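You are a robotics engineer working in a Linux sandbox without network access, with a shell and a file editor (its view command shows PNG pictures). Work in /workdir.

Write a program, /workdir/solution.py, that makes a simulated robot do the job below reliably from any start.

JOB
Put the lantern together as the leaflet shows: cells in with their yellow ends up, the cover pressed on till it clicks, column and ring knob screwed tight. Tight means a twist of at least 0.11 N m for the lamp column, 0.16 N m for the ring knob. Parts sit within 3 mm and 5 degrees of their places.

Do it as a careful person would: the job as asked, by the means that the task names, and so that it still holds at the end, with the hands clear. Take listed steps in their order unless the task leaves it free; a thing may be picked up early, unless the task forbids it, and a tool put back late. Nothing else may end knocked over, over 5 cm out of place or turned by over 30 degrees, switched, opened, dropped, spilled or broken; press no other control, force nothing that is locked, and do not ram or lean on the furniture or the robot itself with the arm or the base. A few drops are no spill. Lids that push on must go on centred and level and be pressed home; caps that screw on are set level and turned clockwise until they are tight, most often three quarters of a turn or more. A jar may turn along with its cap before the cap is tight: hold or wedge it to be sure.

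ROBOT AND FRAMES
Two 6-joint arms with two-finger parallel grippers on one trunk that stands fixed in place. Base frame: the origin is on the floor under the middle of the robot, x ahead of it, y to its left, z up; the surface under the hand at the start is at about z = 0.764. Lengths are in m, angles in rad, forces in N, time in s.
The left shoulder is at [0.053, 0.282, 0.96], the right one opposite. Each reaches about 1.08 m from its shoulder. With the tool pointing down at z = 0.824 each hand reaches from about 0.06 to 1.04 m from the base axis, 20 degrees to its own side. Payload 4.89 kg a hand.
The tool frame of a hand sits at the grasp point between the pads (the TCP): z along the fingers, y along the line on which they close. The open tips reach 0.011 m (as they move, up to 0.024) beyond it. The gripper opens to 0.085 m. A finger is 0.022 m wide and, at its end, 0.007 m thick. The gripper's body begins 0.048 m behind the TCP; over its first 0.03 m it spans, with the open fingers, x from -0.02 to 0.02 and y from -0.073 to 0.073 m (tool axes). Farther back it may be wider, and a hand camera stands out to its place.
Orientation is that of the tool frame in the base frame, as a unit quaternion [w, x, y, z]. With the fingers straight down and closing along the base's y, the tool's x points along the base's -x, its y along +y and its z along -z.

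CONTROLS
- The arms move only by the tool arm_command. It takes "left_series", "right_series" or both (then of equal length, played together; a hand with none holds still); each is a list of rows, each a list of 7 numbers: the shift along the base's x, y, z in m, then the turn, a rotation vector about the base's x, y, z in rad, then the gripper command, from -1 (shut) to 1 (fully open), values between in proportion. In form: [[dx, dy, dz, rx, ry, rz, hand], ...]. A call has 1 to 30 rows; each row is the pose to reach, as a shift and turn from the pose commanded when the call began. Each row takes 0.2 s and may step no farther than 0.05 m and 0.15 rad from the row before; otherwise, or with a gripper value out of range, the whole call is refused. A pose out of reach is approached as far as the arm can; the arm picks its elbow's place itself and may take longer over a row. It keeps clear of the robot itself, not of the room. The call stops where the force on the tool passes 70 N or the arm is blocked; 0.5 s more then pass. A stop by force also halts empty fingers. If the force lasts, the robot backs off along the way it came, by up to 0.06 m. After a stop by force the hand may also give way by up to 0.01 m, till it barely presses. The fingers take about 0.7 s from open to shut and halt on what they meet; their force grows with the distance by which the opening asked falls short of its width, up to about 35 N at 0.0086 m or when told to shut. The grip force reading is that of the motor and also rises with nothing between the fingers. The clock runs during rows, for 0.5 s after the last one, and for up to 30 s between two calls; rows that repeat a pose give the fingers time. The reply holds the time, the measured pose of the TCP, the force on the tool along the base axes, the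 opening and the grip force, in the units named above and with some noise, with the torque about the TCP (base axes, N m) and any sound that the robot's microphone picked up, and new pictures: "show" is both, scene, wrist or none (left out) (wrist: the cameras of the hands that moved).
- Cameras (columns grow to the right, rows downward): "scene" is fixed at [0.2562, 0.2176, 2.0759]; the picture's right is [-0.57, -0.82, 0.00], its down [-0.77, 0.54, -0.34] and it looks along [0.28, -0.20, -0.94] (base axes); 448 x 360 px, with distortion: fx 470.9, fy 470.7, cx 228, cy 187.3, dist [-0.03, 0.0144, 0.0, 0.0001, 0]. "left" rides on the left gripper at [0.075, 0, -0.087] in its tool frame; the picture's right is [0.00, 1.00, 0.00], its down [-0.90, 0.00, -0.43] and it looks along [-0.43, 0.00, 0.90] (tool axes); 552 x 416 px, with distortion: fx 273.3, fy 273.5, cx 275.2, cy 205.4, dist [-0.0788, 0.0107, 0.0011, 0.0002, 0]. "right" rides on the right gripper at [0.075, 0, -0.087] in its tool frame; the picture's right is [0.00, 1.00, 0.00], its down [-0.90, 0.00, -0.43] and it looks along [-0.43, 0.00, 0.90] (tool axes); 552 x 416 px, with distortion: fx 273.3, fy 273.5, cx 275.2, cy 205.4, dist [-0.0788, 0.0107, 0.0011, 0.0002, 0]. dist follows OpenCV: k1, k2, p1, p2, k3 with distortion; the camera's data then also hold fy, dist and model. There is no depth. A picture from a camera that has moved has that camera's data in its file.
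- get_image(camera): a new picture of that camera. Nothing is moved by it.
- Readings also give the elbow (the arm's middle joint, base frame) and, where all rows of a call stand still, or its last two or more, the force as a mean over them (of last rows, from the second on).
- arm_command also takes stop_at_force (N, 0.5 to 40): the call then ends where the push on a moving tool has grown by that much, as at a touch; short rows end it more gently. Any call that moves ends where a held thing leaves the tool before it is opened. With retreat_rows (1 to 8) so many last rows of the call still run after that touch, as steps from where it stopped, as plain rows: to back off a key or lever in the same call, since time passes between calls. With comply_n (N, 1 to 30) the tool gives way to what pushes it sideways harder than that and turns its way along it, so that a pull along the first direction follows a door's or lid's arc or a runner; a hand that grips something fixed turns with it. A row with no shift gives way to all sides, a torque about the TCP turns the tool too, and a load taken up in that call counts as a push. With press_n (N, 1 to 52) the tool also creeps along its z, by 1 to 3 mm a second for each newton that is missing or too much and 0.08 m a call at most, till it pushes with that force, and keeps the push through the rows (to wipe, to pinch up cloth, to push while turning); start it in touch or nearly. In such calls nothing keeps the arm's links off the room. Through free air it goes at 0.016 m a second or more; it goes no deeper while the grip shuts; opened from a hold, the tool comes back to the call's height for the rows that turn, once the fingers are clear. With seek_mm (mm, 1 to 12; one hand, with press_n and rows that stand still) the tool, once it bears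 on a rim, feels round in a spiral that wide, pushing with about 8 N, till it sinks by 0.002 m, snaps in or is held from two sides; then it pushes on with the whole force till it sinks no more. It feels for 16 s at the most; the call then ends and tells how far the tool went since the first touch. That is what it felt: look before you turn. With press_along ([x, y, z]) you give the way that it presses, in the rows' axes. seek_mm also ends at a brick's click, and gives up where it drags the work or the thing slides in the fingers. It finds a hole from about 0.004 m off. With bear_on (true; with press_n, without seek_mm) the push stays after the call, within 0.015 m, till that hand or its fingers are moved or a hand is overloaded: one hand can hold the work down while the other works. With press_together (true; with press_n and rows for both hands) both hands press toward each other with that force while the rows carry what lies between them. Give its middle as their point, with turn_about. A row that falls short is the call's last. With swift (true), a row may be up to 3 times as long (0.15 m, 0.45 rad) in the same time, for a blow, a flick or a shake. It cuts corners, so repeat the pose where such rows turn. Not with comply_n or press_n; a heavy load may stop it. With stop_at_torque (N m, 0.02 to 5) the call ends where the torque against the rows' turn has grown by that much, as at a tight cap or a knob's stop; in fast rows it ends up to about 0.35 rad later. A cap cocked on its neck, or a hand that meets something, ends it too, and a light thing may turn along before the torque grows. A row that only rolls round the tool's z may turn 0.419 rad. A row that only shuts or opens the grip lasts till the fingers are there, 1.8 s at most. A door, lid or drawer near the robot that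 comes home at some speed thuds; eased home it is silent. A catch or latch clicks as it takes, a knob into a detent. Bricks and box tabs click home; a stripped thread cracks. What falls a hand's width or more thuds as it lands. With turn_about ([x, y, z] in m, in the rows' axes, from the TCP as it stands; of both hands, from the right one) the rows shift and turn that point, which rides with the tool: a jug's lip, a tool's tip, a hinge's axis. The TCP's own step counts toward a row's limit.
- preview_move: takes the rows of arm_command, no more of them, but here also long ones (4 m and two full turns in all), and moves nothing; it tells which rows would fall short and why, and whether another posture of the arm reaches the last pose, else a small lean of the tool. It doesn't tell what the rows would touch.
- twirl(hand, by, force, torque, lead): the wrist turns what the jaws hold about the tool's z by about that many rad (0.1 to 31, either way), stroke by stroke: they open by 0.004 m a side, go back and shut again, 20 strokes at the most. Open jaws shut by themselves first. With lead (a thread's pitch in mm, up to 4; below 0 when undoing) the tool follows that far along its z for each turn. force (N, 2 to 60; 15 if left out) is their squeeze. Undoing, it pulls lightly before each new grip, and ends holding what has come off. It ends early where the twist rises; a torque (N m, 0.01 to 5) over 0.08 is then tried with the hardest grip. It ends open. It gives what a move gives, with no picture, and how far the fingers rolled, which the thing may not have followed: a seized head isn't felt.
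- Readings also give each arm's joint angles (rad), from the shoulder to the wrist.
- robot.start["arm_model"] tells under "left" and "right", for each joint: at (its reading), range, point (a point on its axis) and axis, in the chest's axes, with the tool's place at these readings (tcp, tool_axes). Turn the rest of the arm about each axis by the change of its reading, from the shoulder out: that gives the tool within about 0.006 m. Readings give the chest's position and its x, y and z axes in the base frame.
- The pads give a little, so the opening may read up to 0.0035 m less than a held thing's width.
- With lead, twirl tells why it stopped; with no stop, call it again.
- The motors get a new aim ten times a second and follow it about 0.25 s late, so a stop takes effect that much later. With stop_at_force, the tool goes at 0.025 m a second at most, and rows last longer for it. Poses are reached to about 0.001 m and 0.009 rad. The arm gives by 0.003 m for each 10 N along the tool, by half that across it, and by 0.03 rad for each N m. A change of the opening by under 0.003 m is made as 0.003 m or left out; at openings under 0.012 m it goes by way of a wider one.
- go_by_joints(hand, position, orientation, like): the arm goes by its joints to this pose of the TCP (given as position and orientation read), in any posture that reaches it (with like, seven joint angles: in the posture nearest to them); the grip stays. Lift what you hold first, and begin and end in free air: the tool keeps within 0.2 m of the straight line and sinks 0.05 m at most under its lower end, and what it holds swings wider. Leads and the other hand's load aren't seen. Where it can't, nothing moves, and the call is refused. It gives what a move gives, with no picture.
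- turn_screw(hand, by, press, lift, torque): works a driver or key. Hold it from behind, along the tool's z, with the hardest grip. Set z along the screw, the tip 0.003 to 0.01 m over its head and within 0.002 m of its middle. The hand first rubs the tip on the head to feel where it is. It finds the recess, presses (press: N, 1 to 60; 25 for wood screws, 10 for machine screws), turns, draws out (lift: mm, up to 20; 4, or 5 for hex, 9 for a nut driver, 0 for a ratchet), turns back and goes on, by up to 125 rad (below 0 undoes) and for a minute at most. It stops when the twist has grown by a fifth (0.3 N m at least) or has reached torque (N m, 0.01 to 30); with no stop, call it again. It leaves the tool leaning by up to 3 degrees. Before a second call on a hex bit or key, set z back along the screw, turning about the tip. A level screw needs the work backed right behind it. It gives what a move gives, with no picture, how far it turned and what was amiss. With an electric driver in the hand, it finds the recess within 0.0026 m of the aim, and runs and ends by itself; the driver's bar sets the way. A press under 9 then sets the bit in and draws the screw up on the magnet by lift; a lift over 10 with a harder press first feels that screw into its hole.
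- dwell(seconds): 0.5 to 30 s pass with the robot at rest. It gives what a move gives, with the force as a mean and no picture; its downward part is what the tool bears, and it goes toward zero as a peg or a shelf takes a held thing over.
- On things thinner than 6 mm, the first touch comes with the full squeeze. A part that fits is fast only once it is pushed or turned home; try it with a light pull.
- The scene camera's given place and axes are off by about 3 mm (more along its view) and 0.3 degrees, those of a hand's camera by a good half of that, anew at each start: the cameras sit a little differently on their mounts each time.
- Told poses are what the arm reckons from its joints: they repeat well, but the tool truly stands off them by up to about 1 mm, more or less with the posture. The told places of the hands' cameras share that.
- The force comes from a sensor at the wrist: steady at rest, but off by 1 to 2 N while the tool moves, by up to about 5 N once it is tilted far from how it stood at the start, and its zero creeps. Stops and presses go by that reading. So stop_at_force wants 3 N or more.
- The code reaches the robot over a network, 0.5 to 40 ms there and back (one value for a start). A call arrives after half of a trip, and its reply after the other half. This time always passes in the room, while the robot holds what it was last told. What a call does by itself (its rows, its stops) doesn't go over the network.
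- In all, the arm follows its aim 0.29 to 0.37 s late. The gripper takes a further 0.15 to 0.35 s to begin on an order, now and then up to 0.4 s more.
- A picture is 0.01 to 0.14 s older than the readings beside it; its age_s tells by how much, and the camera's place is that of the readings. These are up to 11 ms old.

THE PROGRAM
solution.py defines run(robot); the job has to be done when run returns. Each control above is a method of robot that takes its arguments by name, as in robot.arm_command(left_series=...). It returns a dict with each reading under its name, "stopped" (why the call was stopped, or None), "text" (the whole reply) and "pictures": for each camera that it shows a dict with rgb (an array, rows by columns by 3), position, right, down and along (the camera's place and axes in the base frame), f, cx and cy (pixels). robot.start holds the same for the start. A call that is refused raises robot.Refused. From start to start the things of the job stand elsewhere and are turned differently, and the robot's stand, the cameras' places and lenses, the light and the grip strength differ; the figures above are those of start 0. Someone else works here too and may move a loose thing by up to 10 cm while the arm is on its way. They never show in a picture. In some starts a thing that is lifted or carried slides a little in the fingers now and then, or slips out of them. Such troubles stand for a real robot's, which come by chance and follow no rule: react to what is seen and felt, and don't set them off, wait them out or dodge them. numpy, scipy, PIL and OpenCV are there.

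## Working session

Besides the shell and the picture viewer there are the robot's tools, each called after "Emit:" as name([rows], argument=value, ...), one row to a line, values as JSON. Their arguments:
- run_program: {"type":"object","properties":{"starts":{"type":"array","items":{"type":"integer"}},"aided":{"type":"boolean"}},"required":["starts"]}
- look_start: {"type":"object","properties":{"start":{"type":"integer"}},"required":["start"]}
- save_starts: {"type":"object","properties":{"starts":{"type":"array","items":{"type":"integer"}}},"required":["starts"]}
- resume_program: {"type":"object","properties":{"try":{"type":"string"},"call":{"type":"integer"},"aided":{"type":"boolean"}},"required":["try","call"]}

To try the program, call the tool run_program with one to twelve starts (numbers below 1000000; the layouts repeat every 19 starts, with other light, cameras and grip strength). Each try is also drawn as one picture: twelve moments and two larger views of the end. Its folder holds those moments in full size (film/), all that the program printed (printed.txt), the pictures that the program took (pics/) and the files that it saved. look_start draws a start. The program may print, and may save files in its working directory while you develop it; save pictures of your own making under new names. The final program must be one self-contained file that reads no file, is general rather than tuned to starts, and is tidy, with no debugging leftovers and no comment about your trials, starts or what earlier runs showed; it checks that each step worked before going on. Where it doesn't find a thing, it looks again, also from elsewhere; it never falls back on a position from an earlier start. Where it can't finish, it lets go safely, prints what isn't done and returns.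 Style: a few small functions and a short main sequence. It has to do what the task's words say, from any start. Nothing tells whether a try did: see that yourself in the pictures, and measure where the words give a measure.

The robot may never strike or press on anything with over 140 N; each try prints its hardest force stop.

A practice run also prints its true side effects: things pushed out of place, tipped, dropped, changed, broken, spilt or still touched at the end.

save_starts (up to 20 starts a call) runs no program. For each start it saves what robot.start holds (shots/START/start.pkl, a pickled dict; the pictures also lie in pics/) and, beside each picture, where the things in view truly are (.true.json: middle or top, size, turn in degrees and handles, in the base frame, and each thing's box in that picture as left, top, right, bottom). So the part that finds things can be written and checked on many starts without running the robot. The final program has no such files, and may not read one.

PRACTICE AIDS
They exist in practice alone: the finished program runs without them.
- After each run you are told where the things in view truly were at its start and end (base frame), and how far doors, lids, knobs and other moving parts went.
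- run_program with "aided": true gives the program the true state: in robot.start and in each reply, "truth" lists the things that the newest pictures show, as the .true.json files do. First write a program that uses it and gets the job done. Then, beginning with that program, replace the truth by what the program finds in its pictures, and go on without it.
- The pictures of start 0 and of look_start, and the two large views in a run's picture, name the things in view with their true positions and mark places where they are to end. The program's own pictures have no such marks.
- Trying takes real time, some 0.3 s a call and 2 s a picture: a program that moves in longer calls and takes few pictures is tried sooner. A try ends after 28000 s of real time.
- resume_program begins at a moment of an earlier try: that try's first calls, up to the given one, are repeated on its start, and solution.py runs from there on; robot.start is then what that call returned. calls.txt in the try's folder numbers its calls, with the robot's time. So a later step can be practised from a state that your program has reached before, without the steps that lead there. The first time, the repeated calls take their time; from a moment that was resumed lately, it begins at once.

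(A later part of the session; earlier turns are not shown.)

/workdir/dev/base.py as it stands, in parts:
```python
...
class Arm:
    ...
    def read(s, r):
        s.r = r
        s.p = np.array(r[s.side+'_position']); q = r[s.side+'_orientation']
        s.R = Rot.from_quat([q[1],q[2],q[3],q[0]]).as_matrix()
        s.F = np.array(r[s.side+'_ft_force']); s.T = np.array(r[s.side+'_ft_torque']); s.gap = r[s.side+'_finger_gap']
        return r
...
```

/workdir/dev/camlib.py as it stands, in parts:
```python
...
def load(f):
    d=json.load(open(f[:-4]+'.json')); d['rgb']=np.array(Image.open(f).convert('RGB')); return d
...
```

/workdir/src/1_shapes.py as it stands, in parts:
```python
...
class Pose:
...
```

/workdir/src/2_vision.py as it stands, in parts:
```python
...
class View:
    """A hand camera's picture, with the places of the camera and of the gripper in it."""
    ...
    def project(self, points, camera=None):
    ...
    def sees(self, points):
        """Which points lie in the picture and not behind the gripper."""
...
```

View /workdir/tmp/a.png

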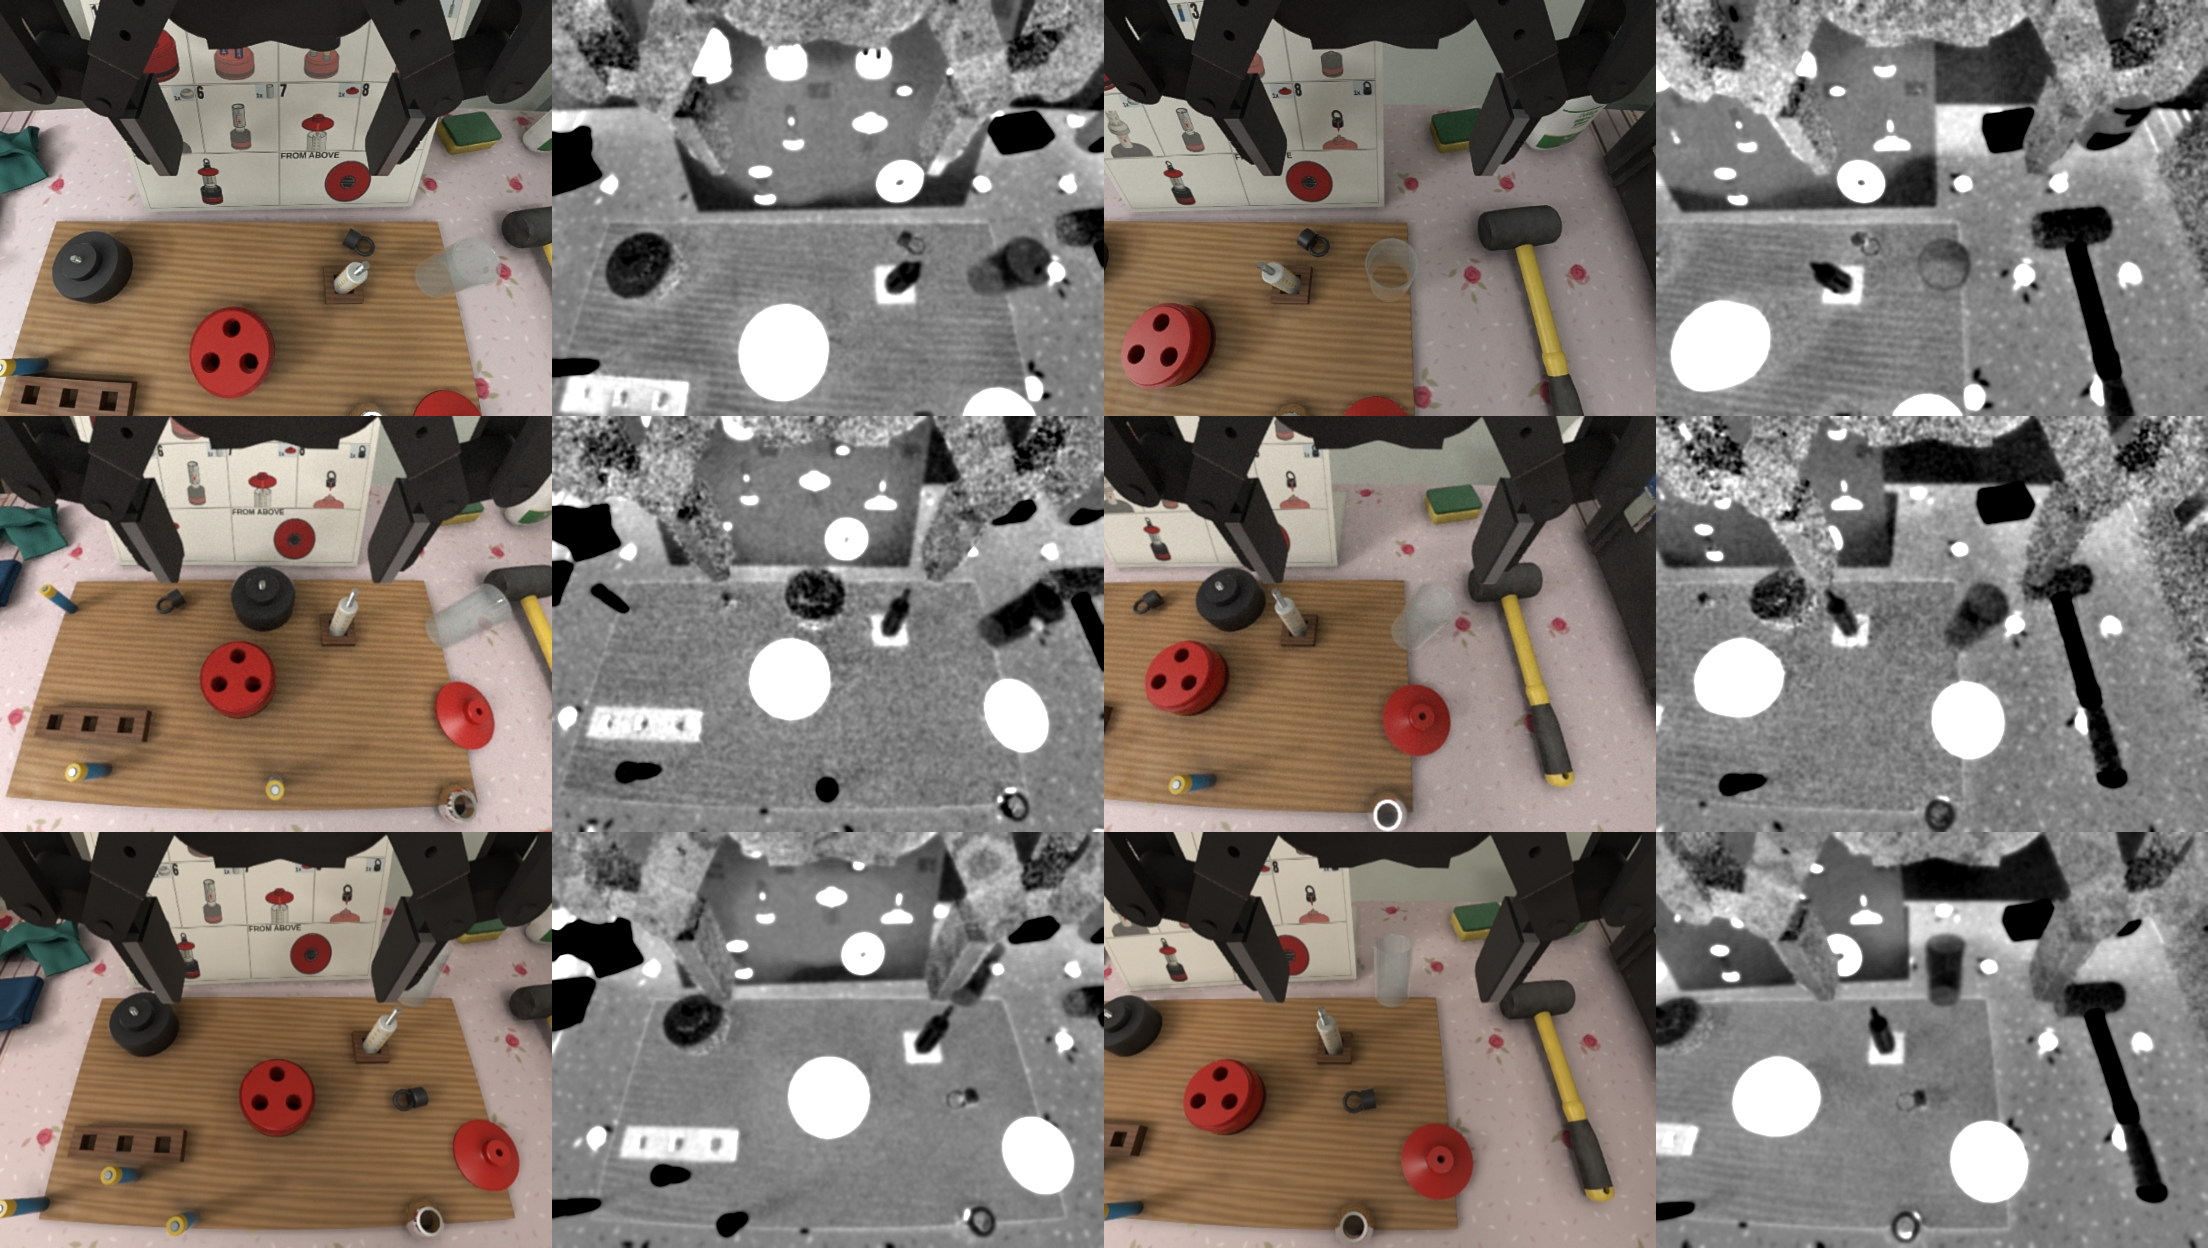

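```bash
cd /workdir && python - <<'E'
import pickle,json,glob
s=pickle.load(open('shots/0/start.pkl','rb'))
for side in ('left','right'):
    m=s['arm_model'][side]
    print(side,json.dumps(m)[:1500])
print([k for k in s])
for k in range(19):
    s=pickle.load(open(f'shots/{k}/start.pkl','rb'))
    T={}
    for f in glob.glob(f'shots/{k}/pics/*.true.json'):
        t=json.load(open(f)); t=t if isinstance(t,list) else t['things']
        for x in t: T[x['name'],tuple(x['centre'])]=x
    b=[x for x in T.values() if 'base' in x['name']][0]['centre']
    print(k,b[:2],[ (x['name'].split()[-1][:3],[round(x['centre'][i]-b[i],2) for i in (0,1)])+((x['tilt'],) if x['tilt']>2 else ()) for x in T.values() if x['name'].split()[-1] in('cell','cover','cone','globe','hood','knob')].__repr__().replace("'","").replace(' ',''))
E
```

```text
left {"at": [0.04974, 0.1042, 0.0, 1.58825, 1.69279, 1.57027, 0.04974], "range": [[-2.96706, 2.96706], [-1.65806, 1.95477], [0.0, 0.0], [0.03491, 2.86234], [-1.15192, 4.76475], [-2.96706, 2.96706], [-3.05433, 3.05433]], "point": [[0.06, 0.42, 0.0], [0.0531, 0.2822, 0.0], [0.0531, 0.2822, 0.0], [0.1038, 0.4108, 0.4227], [0.4924, 0.3914, 0.3752], [0.4861, 0.2646, 0.3752], [0.586, 0.2596, 0.2752]], "axis": [[0.0, 0.0, -1.0], [0.0498, 0.9988, 0.0], [0.0, 0.0, 0.0], [0.0498, 0.9988, 0.0], [-0.0498, -0.9988, 0.0], [0.9988, -0.0498, 0.0004], [-0.0004, 0.0005, 1.0]], "slides": [false, false, false, false, false, false, false], "tcp": [0.5861, 0.2595, 0.1331], "tool_axes": [[-1.0, 0.0001, -0.0004], [0.0001, 1.0, -0.0005], [0.0004, -0.0005, -1.0]]}
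right {"at": [0.05864, 0.17279, 0.0, 1.53955, 1.71269, 1.5708, 0.05882], "range": [[-2.96706, 2.96706], [-1.65806, 1.95477], [0.0, 0.0], [0.03491, 2.86234], [-1.15192, 4.76475], [-2.96706, 2.96706], [-3.05433, 3.05433]], "point": [[0.06, -0.42, 0.0], [0.0519, -0.2822, 0.0], [0.0519, -0.2822, 0.0], [0.1326, -0.4087, 0.4187], [0.52, -0.386, 0.3634], [0.5125, -0.2592, 0.3634], [0.6124, -0.2534, 0.2634]], "axis": [[0.0, 0.0, 1.0], [-0.0585, 0.9983, 0.0], [0.0, 0.0, 0.0], [-0.0585, 0.9983, 0.0], [0.0585, -0.9983, 0.0], [-0.9983, -0.0585, -0.0003], [0.0003, 0.0, -1.0]], "slides": [false, false, false, false, false, false, false], "tcp": [0.6124, -0.2534, 0.1214], "tool_axes": [[-1.0, 0.0002, -0.0003], [0.0002, 1.0, 0.0], [0.0003, 0.0, -1.0]]}
['stopped', 'text', 'clock', 'left_position', 'left_orientation', 'left_ft_force', 'left_ft_torque', 'left_finger_gap', 'left_gripper_force', 'left_joint angles', 'left_elbow', 'right_position', 'right_orientation', 'right_ft_force', 'right_ft_torque', 'right_finger_gap', 'right_gripper_force', 'right_joint angles', 'right_elbow', 'chest position', 'chest axes', 'pictures', 'arm_model']
0 [0.683, -0.03] [(cel,[-0.03,0.25]),(cel,[-0.19,0.01],90),(cel,[-0.21,0.17],90),(con,[-0.08,-0.16]),(glo,[0.09,-0.27]),(hoo,[-0.1,-0.25]),(cov,[0.1,0.2]),(kno,[0.13,-0.17],90)]
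1 [0.783, 0.02] [(cel,[0.01,0.27]),(cel,[-0.13,0.1]),(cel,[-0.01,0.2]),(con,[-0.11,-0.1]),(glo,[0.07,-0.2]),(hoo,[-0.15,-0.22]),(cov,[0.11,0.19]),(kno,[0.15,-0.15],90)]
2 [0.783, -0.03] [(cel,[0.12,0.29]),(cel,[-0.12,-0.05]),(cel,[-0.11,0.17]),(con,[-0.15,-0.27]),(glo,[0.08,-0.32],15),(hoo,[-0.05,-0.31],8),(cov,[0.13,-0.03]),(kno,[0.12,0.12],90)]
3 [0.733, 0.02] [(cel,[0.02,0.35],90),(cel,[-0.11,0.11]),(cel,[-0.11,0.07]),(con,[-0.0,-0.1]),(glo,[-0.12,-0.17]),(hoo,[-0.08,-0.3],10),(cov,[0.07,0.2]),(kno,[0.15,0.22],90)]
4 [0.733, -0.03] [(cel,[-0.09,-0.08]),(cel,[-0.12,-0.03]),(cel,[-0.13,0.06]),(con,[-0.01,-0.13]),(glo,[0.05,-0.24]),(hoo,[-0.14,-0.24]),(cov,[0.11,0.23]),(kno,[0.12,-0.08],90)]
5 [0.633, 0.07] [(cel,[0.09,0.3]),(cel,[-0.07,-0.02]),(cel,[-0.11,-0.05]),(con,[-0.11,-0.12]),(glo,[0.05,-0.2]),(hoo,[-0.14,-0.27]),(cov,[0.11,0.14]),(kno,[0.16,0.01],90)]
6 [0.733, -0.03] [(cel,[0.07,0.28]),(cel,[-0.11,0.03]),(cel,[-0.15,0.17]),(con,[-0.03,-0.1]),(glo,[0.12,-0.28]),(hoo,[-0.02,-0.26]),(cov,[0.05,0.17]),(kno,[0.14,0.17],90)]
7 [0.783, 0.02] [(cel,[0.01,0.34],90),(cel,[-0.1,0.14]),(cel,[-0.14,0.18]),(con,[-0.09,-0.12]),(glo,[0.07,-0.22]),(hoo,[-0.08,-0.22]),(cov,[0.11,0.25]),(kno,[0.07,0.14],90)]
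8 [0.633, 0.02] [(cel,[-0.03,0.35],90),(cel,[-0.15,-0.04]),(cel,[-0.11,0.19]),(con,[-0.06,-0.1]),(glo,[0.16,-0.24]),(hoo,[-0.15,-0.25]),(cov,[0.04,0.12]),(kno,[0.15,0.21],90)]
9 [0.783, 0.07] [(cel,[-0.06,0.3]),(cel,[-0.02,0.12]),(cel,[-0.15,0.16]),(con,[-0.12,-0.09]),(glo,[0.14,-0.25]),(hoo,[-0.01,-0.18]),(cov,[0.05,0.24]),(kno,[0.13,-0.08],90)]
10 [0.783, -0.03] [(cel,[-0.01,0.29]),(cel,[-0.13,0.1]),(cel,[-0.11,0.2]),(con,[0.11,-0.27]),(glo,[-0.17,-0.2],16),(hoo,[-0.02,-0.13]),(cov,[0.12,0.1]),(kno,[0.14,-0.03],90)]
11 [0.683, 0.07] [(cel,[-0.12,0.26]),(cel,[-0.09,-0.02]),(cel,[-0.19,0.09],90),(con,[-0.12,-0.15]),(glo,[-0.04,-0.12]),(hoo,[-0.09,-0.3],10),(cov,[0.02,0.12]),(kno,[0.13,-0.12],90)]
12 [0.683, 0.12] [(cel,[-0.12,0.34],90),(cel,[-0.11,0.16]),(cel,[-0.2,0.2],90),(con,[-0.05,-0.11]),(glo,[0.07,-0.27]),(hoo,[-0.11,-0.28]),(cov,[0.12,0.24]),(kno,[0.15,0.09],90)]
13 [0.783, -0.08] [(cel,[-0.14,0.3]),(cel,[-0.14,0.1]),(cel,[-0.1,0.18]),(con,[-0.15,-0.18]),(glo,[0.19,-0.23],15),(hoo,[-0.08,-0.28]),(cov,[0.11,0.2]),(kno,[-0.0,-0.18],90)]
14 [0.783, 0.07] [(cel,[-0.12,0.34],90),(cel,[-0.12,0.07]),(cel,[-0.02,0.08]),(con,[-0.15,-0.13]),(glo,[-0.03,-0.15]),(hoo,[-0.05,-0.31],9),(cov,[0.01,0.24]),(kno,[0.15,-0.18],90)]
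15 [0.683, 0.02] [(cel,[-0.02,0.23]),(cel,[-0.01,0.11]),(cel,[-0.19,-0.0],90),(con,[-0.11,-0.16]),(glo,[-0.11,-0.06]),(hoo,[0.05,-0.27]),(cov,[0.1,0.16]),(kno,[0.13,0.04],90)]
16 [0.683, -0.08] [(cel,[-0.11,0.26]),(cel,[-0.09,0.15]),(cel,[-0.2,0.06],90),(con,[-0.02,-0.17]),(glo,[-0.11,-0.18]),(hoo,[-0.09,-0.29]),(cov,[0.11,0.17]),(kno,[-0.0,0.12],90)]
17 [0.683, 0.02] [(cel,[-0.11,0.28]),(cel,[-0.11,0.03]),(cel,[-0.1,0.2]),(con,[-0.04,-0.14]),(glo,[0.06,-0.2]),(hoo,[-0.07,-0.29]),(cov,[0.1,0.24]),(kno,[0.13,-0.07],90)]
18 [0.783, -0.08] [(cel,[-0.04,0.29]),(cel,[-0.03,0.07]),(cel,[-0.11,0.12]),(con,[-0.13,-0.19]),(glo,[0.16,-0.24]),(hoo,[-0.16,-0.07],9),(cov,[0.06,0.25]),(kno,[0.16,-0.09],90)]
```

```bash
cd /workdir && ls runs; for r in 009 010 011 012; do echo == $r; cut -c1-210 runs/${r}_*/printed.txt | head -40; done | head -130; python - <<'E'
import pickle
d,T=pickle.load(open('runs/013_start0/data.pkl','rb'))
for t in T:
    if not any(n in t['name'] for n in ('cell','lantern','cone','knob','cover','column')): print({k:v for k,v in t.items() if k not in('box','handles')})
E
```

```text
002_start4
003_start4
004_start4
005_start4
006_start4
007_start4
008_start4
009_start4
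010_start4
011_start4
012_start4
013_start0
013_start13
013_start2
== 009
touch [ 0.732  -0.0219  0.8683] F [ 2.9  3.2 -0.8] T [-0.4   0.05 -0.52] gap 0.0646 0.1 ["stopped in row 1 (left hand): the force on the tool changed by as much as was asked; the commanded pose now lies on the 
bear [ 0.732  -0.0218  0.8678] F [ 1.5  2.2 17.7] T [-0.58  0.05 -0.35] gap 0.0653 2.3 []
[-4.0, -77.0]
twirl [ 0.7375 -0.0318  0.9459] F [0.2 0.2 0. ] T [-0.01  0.05  0.01] gap 0.0352 0.1 ['fingers rolled: 0.14', 'strokes: 2', 'stopped: the twist at the wrist rose to the torque asked for']
[-21.0, -78.0]
 [ 0.7375 -0.0321  0.9466] F [ 0.2 -1.4  0.8] T [ 0.03  0.02 -0.01] gap 0.024 37.2 []
[-21.0, -78.0]
   -1.3 0.2 [] [-22.0, -78.0] 56.0
   -2.5 0.36 [] [-22.0, -78.0] 56.0
 [ 0.7373 -0.0324  0.9458] F [-0.6  0.4  0.1] T [-0.05 -0.07  0.  ] gap 0.0365 0.2 []
[-22.0, -78.0]
[-22.0, -78.0]
[-22.0, -78.0]
   -1.9 -0.17 [] [-20.0, -77.0] 57.0
   -0.2 -0.21 [] [-18.0, -77.0] 59.0
   1.5 -0.2 [] [-17.0, -77.0] 60.0
   3.2 -0.19 [] [-15.0, -77.0] 62.0
   5.0 -0.19 [] [-13.0, -77.0] 64.0
   6.7 -0.17 [] [-12.0, -77.0] 65.0
   8.5 -0.16 [] [-10.0, -77.0] 67.0
   10.0 -0.14 [] [-8.0, -77.0] 69.0
   11.8 -0.14 [] [-7.0, -77.0] 70.0
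   13.7 -0.02 [] [-5.0, -77.0] 72.0
 [ 0.7371 -0.0324  0.9462] F [-0.3  0.1 -0.1] T [ 0.04 -0.16 -0.17] gap 0.024 38.2 ['stopped in row 8 (right hand): the torque grew by the amount asked; the commanded pose is now the measured one']
[-16.0, -78.0]
 [ 0.7371 -0.0324  0.9462] F [-0.5 -0.1 -0.2] T [ 0.01 -0.17 -0.15] gap 0.024 37.3 []
[-16.0, -77.0]
[-16.0, -77.0]
== 010
knob [ 0.8454 -0.1124  0.8015] F [0.  0.2 0.2] T [-0.01  0.    0.01] gap 0.0275 37.7 []
set [ 0.6603 -0.2198  0.8011] F [ 0.8 -0.1  1.6] T [0.05 0.1  0.01] gap 0.0275 37.6 ["stopped in row 1 (right hand): the force on the tool changed by as much as was asked; the commanded pose now lies on the row
    ring knob [0.651, -0.228, 0.786] -42.0 90 [0.769, 0.803]
knob2 [ 0.6503 -0.2306  0.8043] F [ 0.7 -0.8  2.6] T [0.02 0.23 0.16] gap 0.0275 37.5 []
    ring knob [0.652, -0.229, 0.886] -43.0 90 [0.869, 0.904]
 [ 0.6506 -0.2311  0.9051] F [ 0.4  0.2 -0.6] T [-0.09  0.07 -0.04] gap 0.0275 37.9 []
clock: 391.0
left_position: [0.7128, 0.1775, 1.1319]
left_orientation: [0.337, 0.619, 0.622, -0.34]
left_ft_force: [2.4, 1.9, -0.3]
left_ft_torque: [-0.17, 0.16, -0.24]
left_finger_gap: 0.0851
left_gripper_force: 0.0
left_joint angles: [-0.147, 0.379, 0.0, 1.368, 1.522, 0.59, -1.834]
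left_elbow: [0.2169, 0.4361, 1.3548]
right_position: [0.6506, -0.2311, 0.9051]
right_orientation: [-0.343, -0.38, 0.845, -0.154]
right_ft_force: [0.4, 0.2, -0.6]
right_ft_torque: [-0.09, 0.07, -0.04]
right_finger_gap: 0.0275
right_gripper_force: 37.9
right_joint angles: [0.246, 0.803, 0.0, 1.065, 1.19, 1.974, -0.456]
right_elbow: [0.3549, -0.3391, 1.2551]
right joints allow a turn about the tool's z of: [3.491, -2.618]
chest position: [0.0, -0.0, 0.96]
chest axes: [[1.0, 0.0001, 0.0], [-0.0001, 1.0, 0.0], [0.0, 0.0, 1.0]]
stand [ 0.6722 -0.2059  0.7975] F [-0.2 -0.4  0.3] T [-0.07  0.    0.01] gap 0.0275 37.5 ['the right wrist leant on something, up to 4 N', "stopped in row 1 (right hand): the force on the tool changed by as muc
[-0.00022323  0.00019575  0.00041233]
    ring knob [0.66, -0.22, 0.794] -29.0 0 [0.772, 0.817]
== 011
knob [ 0.6603 -0.22    0.7998] F [-0.2 -0.2  1.5] T [ 0.05 -0.03  0.02] gap 0.0275 38.2 []
touch [ 0.7292 -0.0127  0.8679] F [ 3.   2.4 -1.5] T [-0.42 -0.05 -0.44] gap 0.064 0.2 ["stopped in row 1 (left hand): the force on the tool changed by as much as was asked; the commanded pose now lies on the r
bear [ 0.7291 -0.0126  0.8675] F [ 3.2  1.8 17.7] T [-0.62  0.04 -0.39] gap 0.0643 1.6 []
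    lantern globe [0.734, -0.021, 0.897] 47.0 0 [0.849, 0.944]
    lantern hood [0.733, -0.021, 0.951] -98.0 0 [0.938, 0.964]
    battery cover [0.734, -0.022, 0.843] -77.0 0 [0.812, 0.873]
    lamp column [0.734, -0.022, 0.918] -12.0 0 [0.861, 0.975]
touch [ 0.7341 -0.0215  0.9957] F [-2.5  0.2  1.3] T [-0.03 -0.04 -0.01] gap 0.0275 38.0 ["stopped in row 1 (right hand): the force on the tool changed by as much as was asked; the commanded pose now lies on th
    battery cover [0.734, -0.022, 0.843] -77.0 0 [0.812, 0.873]
    ring knob [0.734, -0.022, 0.99] -30.0 0 [0.968, 1.012]
twirl [ 0.7337 -0.0215  0.9945] F [0.8 0.3 0.9] T [-0.04  0.11  0.01] gap 0.0413 0.1 ['fingers rolled: 12.008', 'strokes: 6']
    lantern hood [0.734, -0.021, 0.951] -98.0 0 [0.938, 0.964]
    battery cover [0.734, -0.022, 0.843] -77.0 0 [0.812, 0.873]
    lamp column [0.734, -0.022, 0.918] -12.0 0 [0.861, 0.975]
    ring knob [0.734, -0.022, 0.988] 3.0 0 [0.965, 1.01]
twirl [ 0.7339 -0.0216  0.9936] F [0.4 0.6 0.8] T [-0.1   0.06 -0.01] gap 0.0406 0.1 ['fingers rolled: 7.208', 'strokes: 5', 'stopped: the twist at the wrist rose to the torque asked for']
    lantern hood [0.733, -0.021, 0.951] -98.0 0 [0.938, 0.964]
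    battery cover [0.734, -0.022, 0.843] -77.0 0 [0.812, 0.873]
    lamp column [0.734, -0.022, 0.918] -12.0 0 [0.861, 0.975]
    ring knob [0.734, -0.022, 0.986] -89.0 0 [0.964, 1.009]
 [ 0.734  -0.0215  0.9937] F [0.2 0.6 2.2] T [-0.06 -0.18 -0.01] gap 0.0282 37.2 []
0.18 [] [-90.0, -13.0, -77.0]
0.17 [] [-92.0, -13.0, -77.0]
0.15 [] [-94.0, -13.0, -77.0]
0.17 [] [-95.0, -13.0, -77.0]
0.13 [] [-97.0, -13.0, -77.0]
0.17 [] [-99.0, -13.0, -77.0]
0.18 [] [-100.0, -13.0, -77.0]
0.18 [] [-102.0, -13.0, -77.0]
0.18 [] [-104.0, -13.0, -77.0]
0.19 [] [-106.0, -13.0, -77.0]
0.18 [] [-107.0, -13.0, -77.0]
0.21 [] [-109.0, -13.0, -77.0]
0.19 [] [-111.0, -13.0, -77.0]
0.18 [] [-112.0, -13.0, -77.0]
0.19 [] [-114.0, -13.0, -77.0]
0.2 [] [-116.0, -13.0, -77.0]
0.18 [] [-117.0, -13.0, -77.0]
0.22 [] [-119.0, -13.0, -77.0]
0.2 [] [-121.0, -13.0, -77.0]
== 012
0.34 0.22 [] [-134.0, -13.0, -77.0]
0.35 0.22 [] [-139.0, -13.0, -78.0]
0.3 0.19 [] [-141.0, -13.0, -78.0]
0.23 0.15 [] [-141.0, -13.0, -77.0]
0.29 0.19 [] [-142.0, -13.0, -77.0]
0.35 0.24 [] [-145.0, -13.0, -78.0]
0.36 0.23 [] [-149.0, -13.0, -78.0]
0.38 0.25 [] [-152.0, -13.0, -78.0]
0.4 0.28 [] [-156.0, -13.0, -78.0]
0.42 0.27 [] [-161.0, -14.0, -78.0]
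0.44 0.28 [] [-166.0, -14.0, -78.0]
0.44 0.26 [] [-171.0, -14.0, -78.0]
0.47 0.31 [] [-176.0, -14.0, -78.0]
0.5 0.32 [] [179.0, -14.0, -78.0]
0.38 0.26 [] [178.0, -14.0, -78.0]
0.39 0.28 [] [177.0, -14.0, -78.0]
0.5 0.32 [] [176.0, -14.0, -78.0]
0.47 0.32 [] [173.0, -14.0, -79.0]
0.55 0.34 [] [168.0, -14.0, -79.0]
0.51 0.34 [] [163.0, -15.0, -79.0]
0.61 0.41 [] [158.0, -15.0, -79.0]
0.6 0.39 [] [152.0, -16.0, -80.0]
0.62 0.47 [] [147.0, -19.0, -83.0]
0.55 0.42 [] [142.0, -24.0, -87.0]
0.39 0.33 [] [137.0, -29.0, -92.0]
0.69 0.53 [] [132.0, -34.0, -96.0]
0.62 0.5 [] [127.0, -39.0, -101.0]
0.67 0.53 [] [123.0, -43.0, -104.0]
0.67 0.54 [] [118.0, -48.0, -109.0]
{'name': 'blue cloth', 'centre': [0.85, 0.445, 0.776], 'corners': [[0.9, 0.4, 0.768], [0.9, 0.499, 0.776], [0.785, 0.474, 0.773], [0.806, 0.391, 0.788]], 'top_z': 0.797, 'own_corners': [[0.805, 0.493, 0.767], [0.801, 0.484, 0.773], [0.785, 0.474, 0.773], [0.803, 0.492, 0.785]], 'lies_open': 0.29}
{'name': 'teal cloth', 'centre': [0.985, 0.438, 0.785], 'corners': [[1.05, 0.376, 0.776], [0.999, 0.553, 0.769], [0.951, 0.537, 0.77], [0.944, 0.319, 0.769]], 'top_z': 0.82, 'own_corners': [[1.015, 0.456, 0.767], [1.05, 0.376, 0.776], [0.944, 0.319, 0.769], [0.951, 0.537, 0.77]], 'lies_open': 0.3}
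{'name': 'white side panel', 'centre': [0.802, 0.707, 0.871], 'size': [0.266, 0.34, 0.028], 'yaw': -77.0, 'tilt': 14, 'foot_top_z': [0.816, 0.927]}
{'name': 'rubber mallet', 'centre': [0.71, -0.5, 0.793], 'size': [0.319, 0.101, 0.058], 'yaw': 6.0, 'tilt': 0, 'foot_top_z': [0.764, 0.822]}
{'name': 'sponge', 'centre': [1.03, -0.43, 0.78], 'corners': [[1.069, -0.468, 0.767], [1.05, -0.38, 0.767], [0.991, -0.393, 0.767], [1.01, -0.48, 0.793]], 'top_z': 0.796}
{'name': 'left tool box catch', 'centre': [0.912, -0.677, 0.896], 'moves': 'turns', 'axis': [-1.0, 0.0, 0.0], 'pivot': [0.912, -0.683, 0.866], 'now': 0.0, 'shut_open': [0.0, 100.0]}
{'name': 'right tool box catch', 'centre': [0.688, -0.677, 0.896], 'moves': 'turns', 'axis': [-1.0, 0.0, 0.0], 'pivot': [0.688, -0.683, 0.866], 'now': 0.0, 'shut_open': [0.0, 100.0]}
{'name': 'spray bottle', 'centre': [1.03, -0.6, 0.899], 'size': [0.111, 0.058, 0.27], 'yaw': -70.0, 'tilt': 0, 'foot_top_z': [0.764, 1.034]}
```

```bash
cd /workdir && python - <<'E'
import json,glob
for k in (0,1,2,13,18):
    T={}
    for f in glob.glob(f'shots/{k}/pics/*.true.json'):
        t=json.load(open(f)); t=t if isinstance(t,list) else t['things']
        for x in t: T[x['name']]=x
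    print(k,[ {a:b for a,b in x.items() if a not in('box','handles')} for n,x in T.items() if any(w in n for w in('leaflet','board','rack','socket','holder','stand'))])
E
grep -rh "allow a turn" runs/*/printed.txt | head -3; sed -n 1,12p runs/010_start4/calls.txt | cut -c1-200; ls runs/010_start4
```

```text
0 [{'name': 'lantern parts board', 'centre': [0.693, -0.03, 0.776], 'size': [0.6, 0.33, 0.024], 'yaw': -90.0, 'tilt': 0, 'foot_top_z': [0.764, 0.788]}]
1 [{'name': 'lantern parts board', 'centre': [0.793, 0.02, 0.776], 'size': [0.6, 0.33, 0.024], 'yaw': -90.0, 'tilt': 0, 'foot_top_z': [0.764, 0.788]}]
2 [{'name': 'lantern parts board', 'centre': [0.793, -0.03, 0.776], 'size': [0.6, 0.33, 0.024], 'yaw': -90.0, 'tilt': 0, 'foot_top_z': [0.764, 0.788]}]
13 [{'name': 'lantern parts board', 'centre': [0.793, -0.08, 0.776], 'size': [0.6, 0.33, 0.024], 'yaw': -90.0, 'tilt': 0, 'foot_top_z': [0.764, 0.788]}]
18 [{'name': 'lantern parts board', 'centre': [0.793, -0.08, 0.776], 'size': [0.6, 0.33, 0.024], 'yaw': -90.0, 'tilt': 0, 'foot_top_z': [0.764, 0.788]}]
left joints allow a turn about the tool's z of: [2.967, -2.967]
right joints allow a turn about the tool's z of: [0.0, -6.109]
right joints allow a turn about the tool's z of: [3.491, -2.618]
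1 1.9 s arm_command
2 4.5 s arm_command
3 5.7 s arm_command
4 7.2 s arm_command
5 8.4 s arm_command
6 8.4 s get_image
7 9.9 s arm_command
8 10.9 s arm_command
9 11.8 s arm_command
10 11.8 s get_image
11 14.7 s arm_command
12 16.0 s arm_command
calls.txt
film
film.png
pics
printed.txt
solution.py
```

```bash
cd /workdir && cat > dev/t6.py <<'E'
exec(open('/workdir/dev/lib.py').read())
for run in ('013_start0','013_start2','013_start13'):
    d,T=pickle.load(open(f'runs/{run}/data.pkl','rb'))
    bt=np.array([t for t in T if 'board' in t['name']][0]['centre'])
    V=[View(x[2],Pose(x[4],x[5]),x[6]) for x in d if x[0]=='survey']
    res=[]
    for x0 in np.arange(0.17,0.21,0.004):
      for lean in np.arange(10,50,2):
        s,y=np.meshgrid(np.arange(0.01,0.2,0.004),np.arange(-0.14,0.14,0.004))
        P=np.c_[(bt[0]+x0+s*np.sin(np.radians(lean))).ravel(),(bt[1]+y).ravel(),(TABLE_Z+s*np.cos(np.radians(lean))).ravel()]
        A=np.full((len(V),len(P)),np.nan)
        for k,v in enumerate(V):
            m=v.sees(P); u,w=np.round(v.project(P[m])).astype(int).T; A[k,m]=v.image[w,u,0]
        ok=np.isfinite(A).sum(0)>=2
        res.append((np.nanvar(A[:,ok],axis=0).mean()/np.nanvar(A[:,ok]),x0,lean))
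    print(run,sorted(res)[:2])
E
python dev/t6.py
```

```text
013_start0 [(np.float64(0.12147087428889551), np.float64(0.18600000000000003), np.int64(28)), (np.float64(0.12212411165365607), np.float64(0.18200000000000002), np.int64(30))]
013_start2 [(np.float64(0.057051676053029396), np.float64(0.19000000000000003), np.int64(30)), (np.float64(0.05706947821278379), np.float64(0.18600000000000003), np.int64(32))]
013_start13 [(np.float64(0.01936597103058346), np.float64(0.19800000000000004), np.int64(30)), (np.float64(0.021760359142986702), np.float64(0.20200000000000004), np.int64(26))]
```

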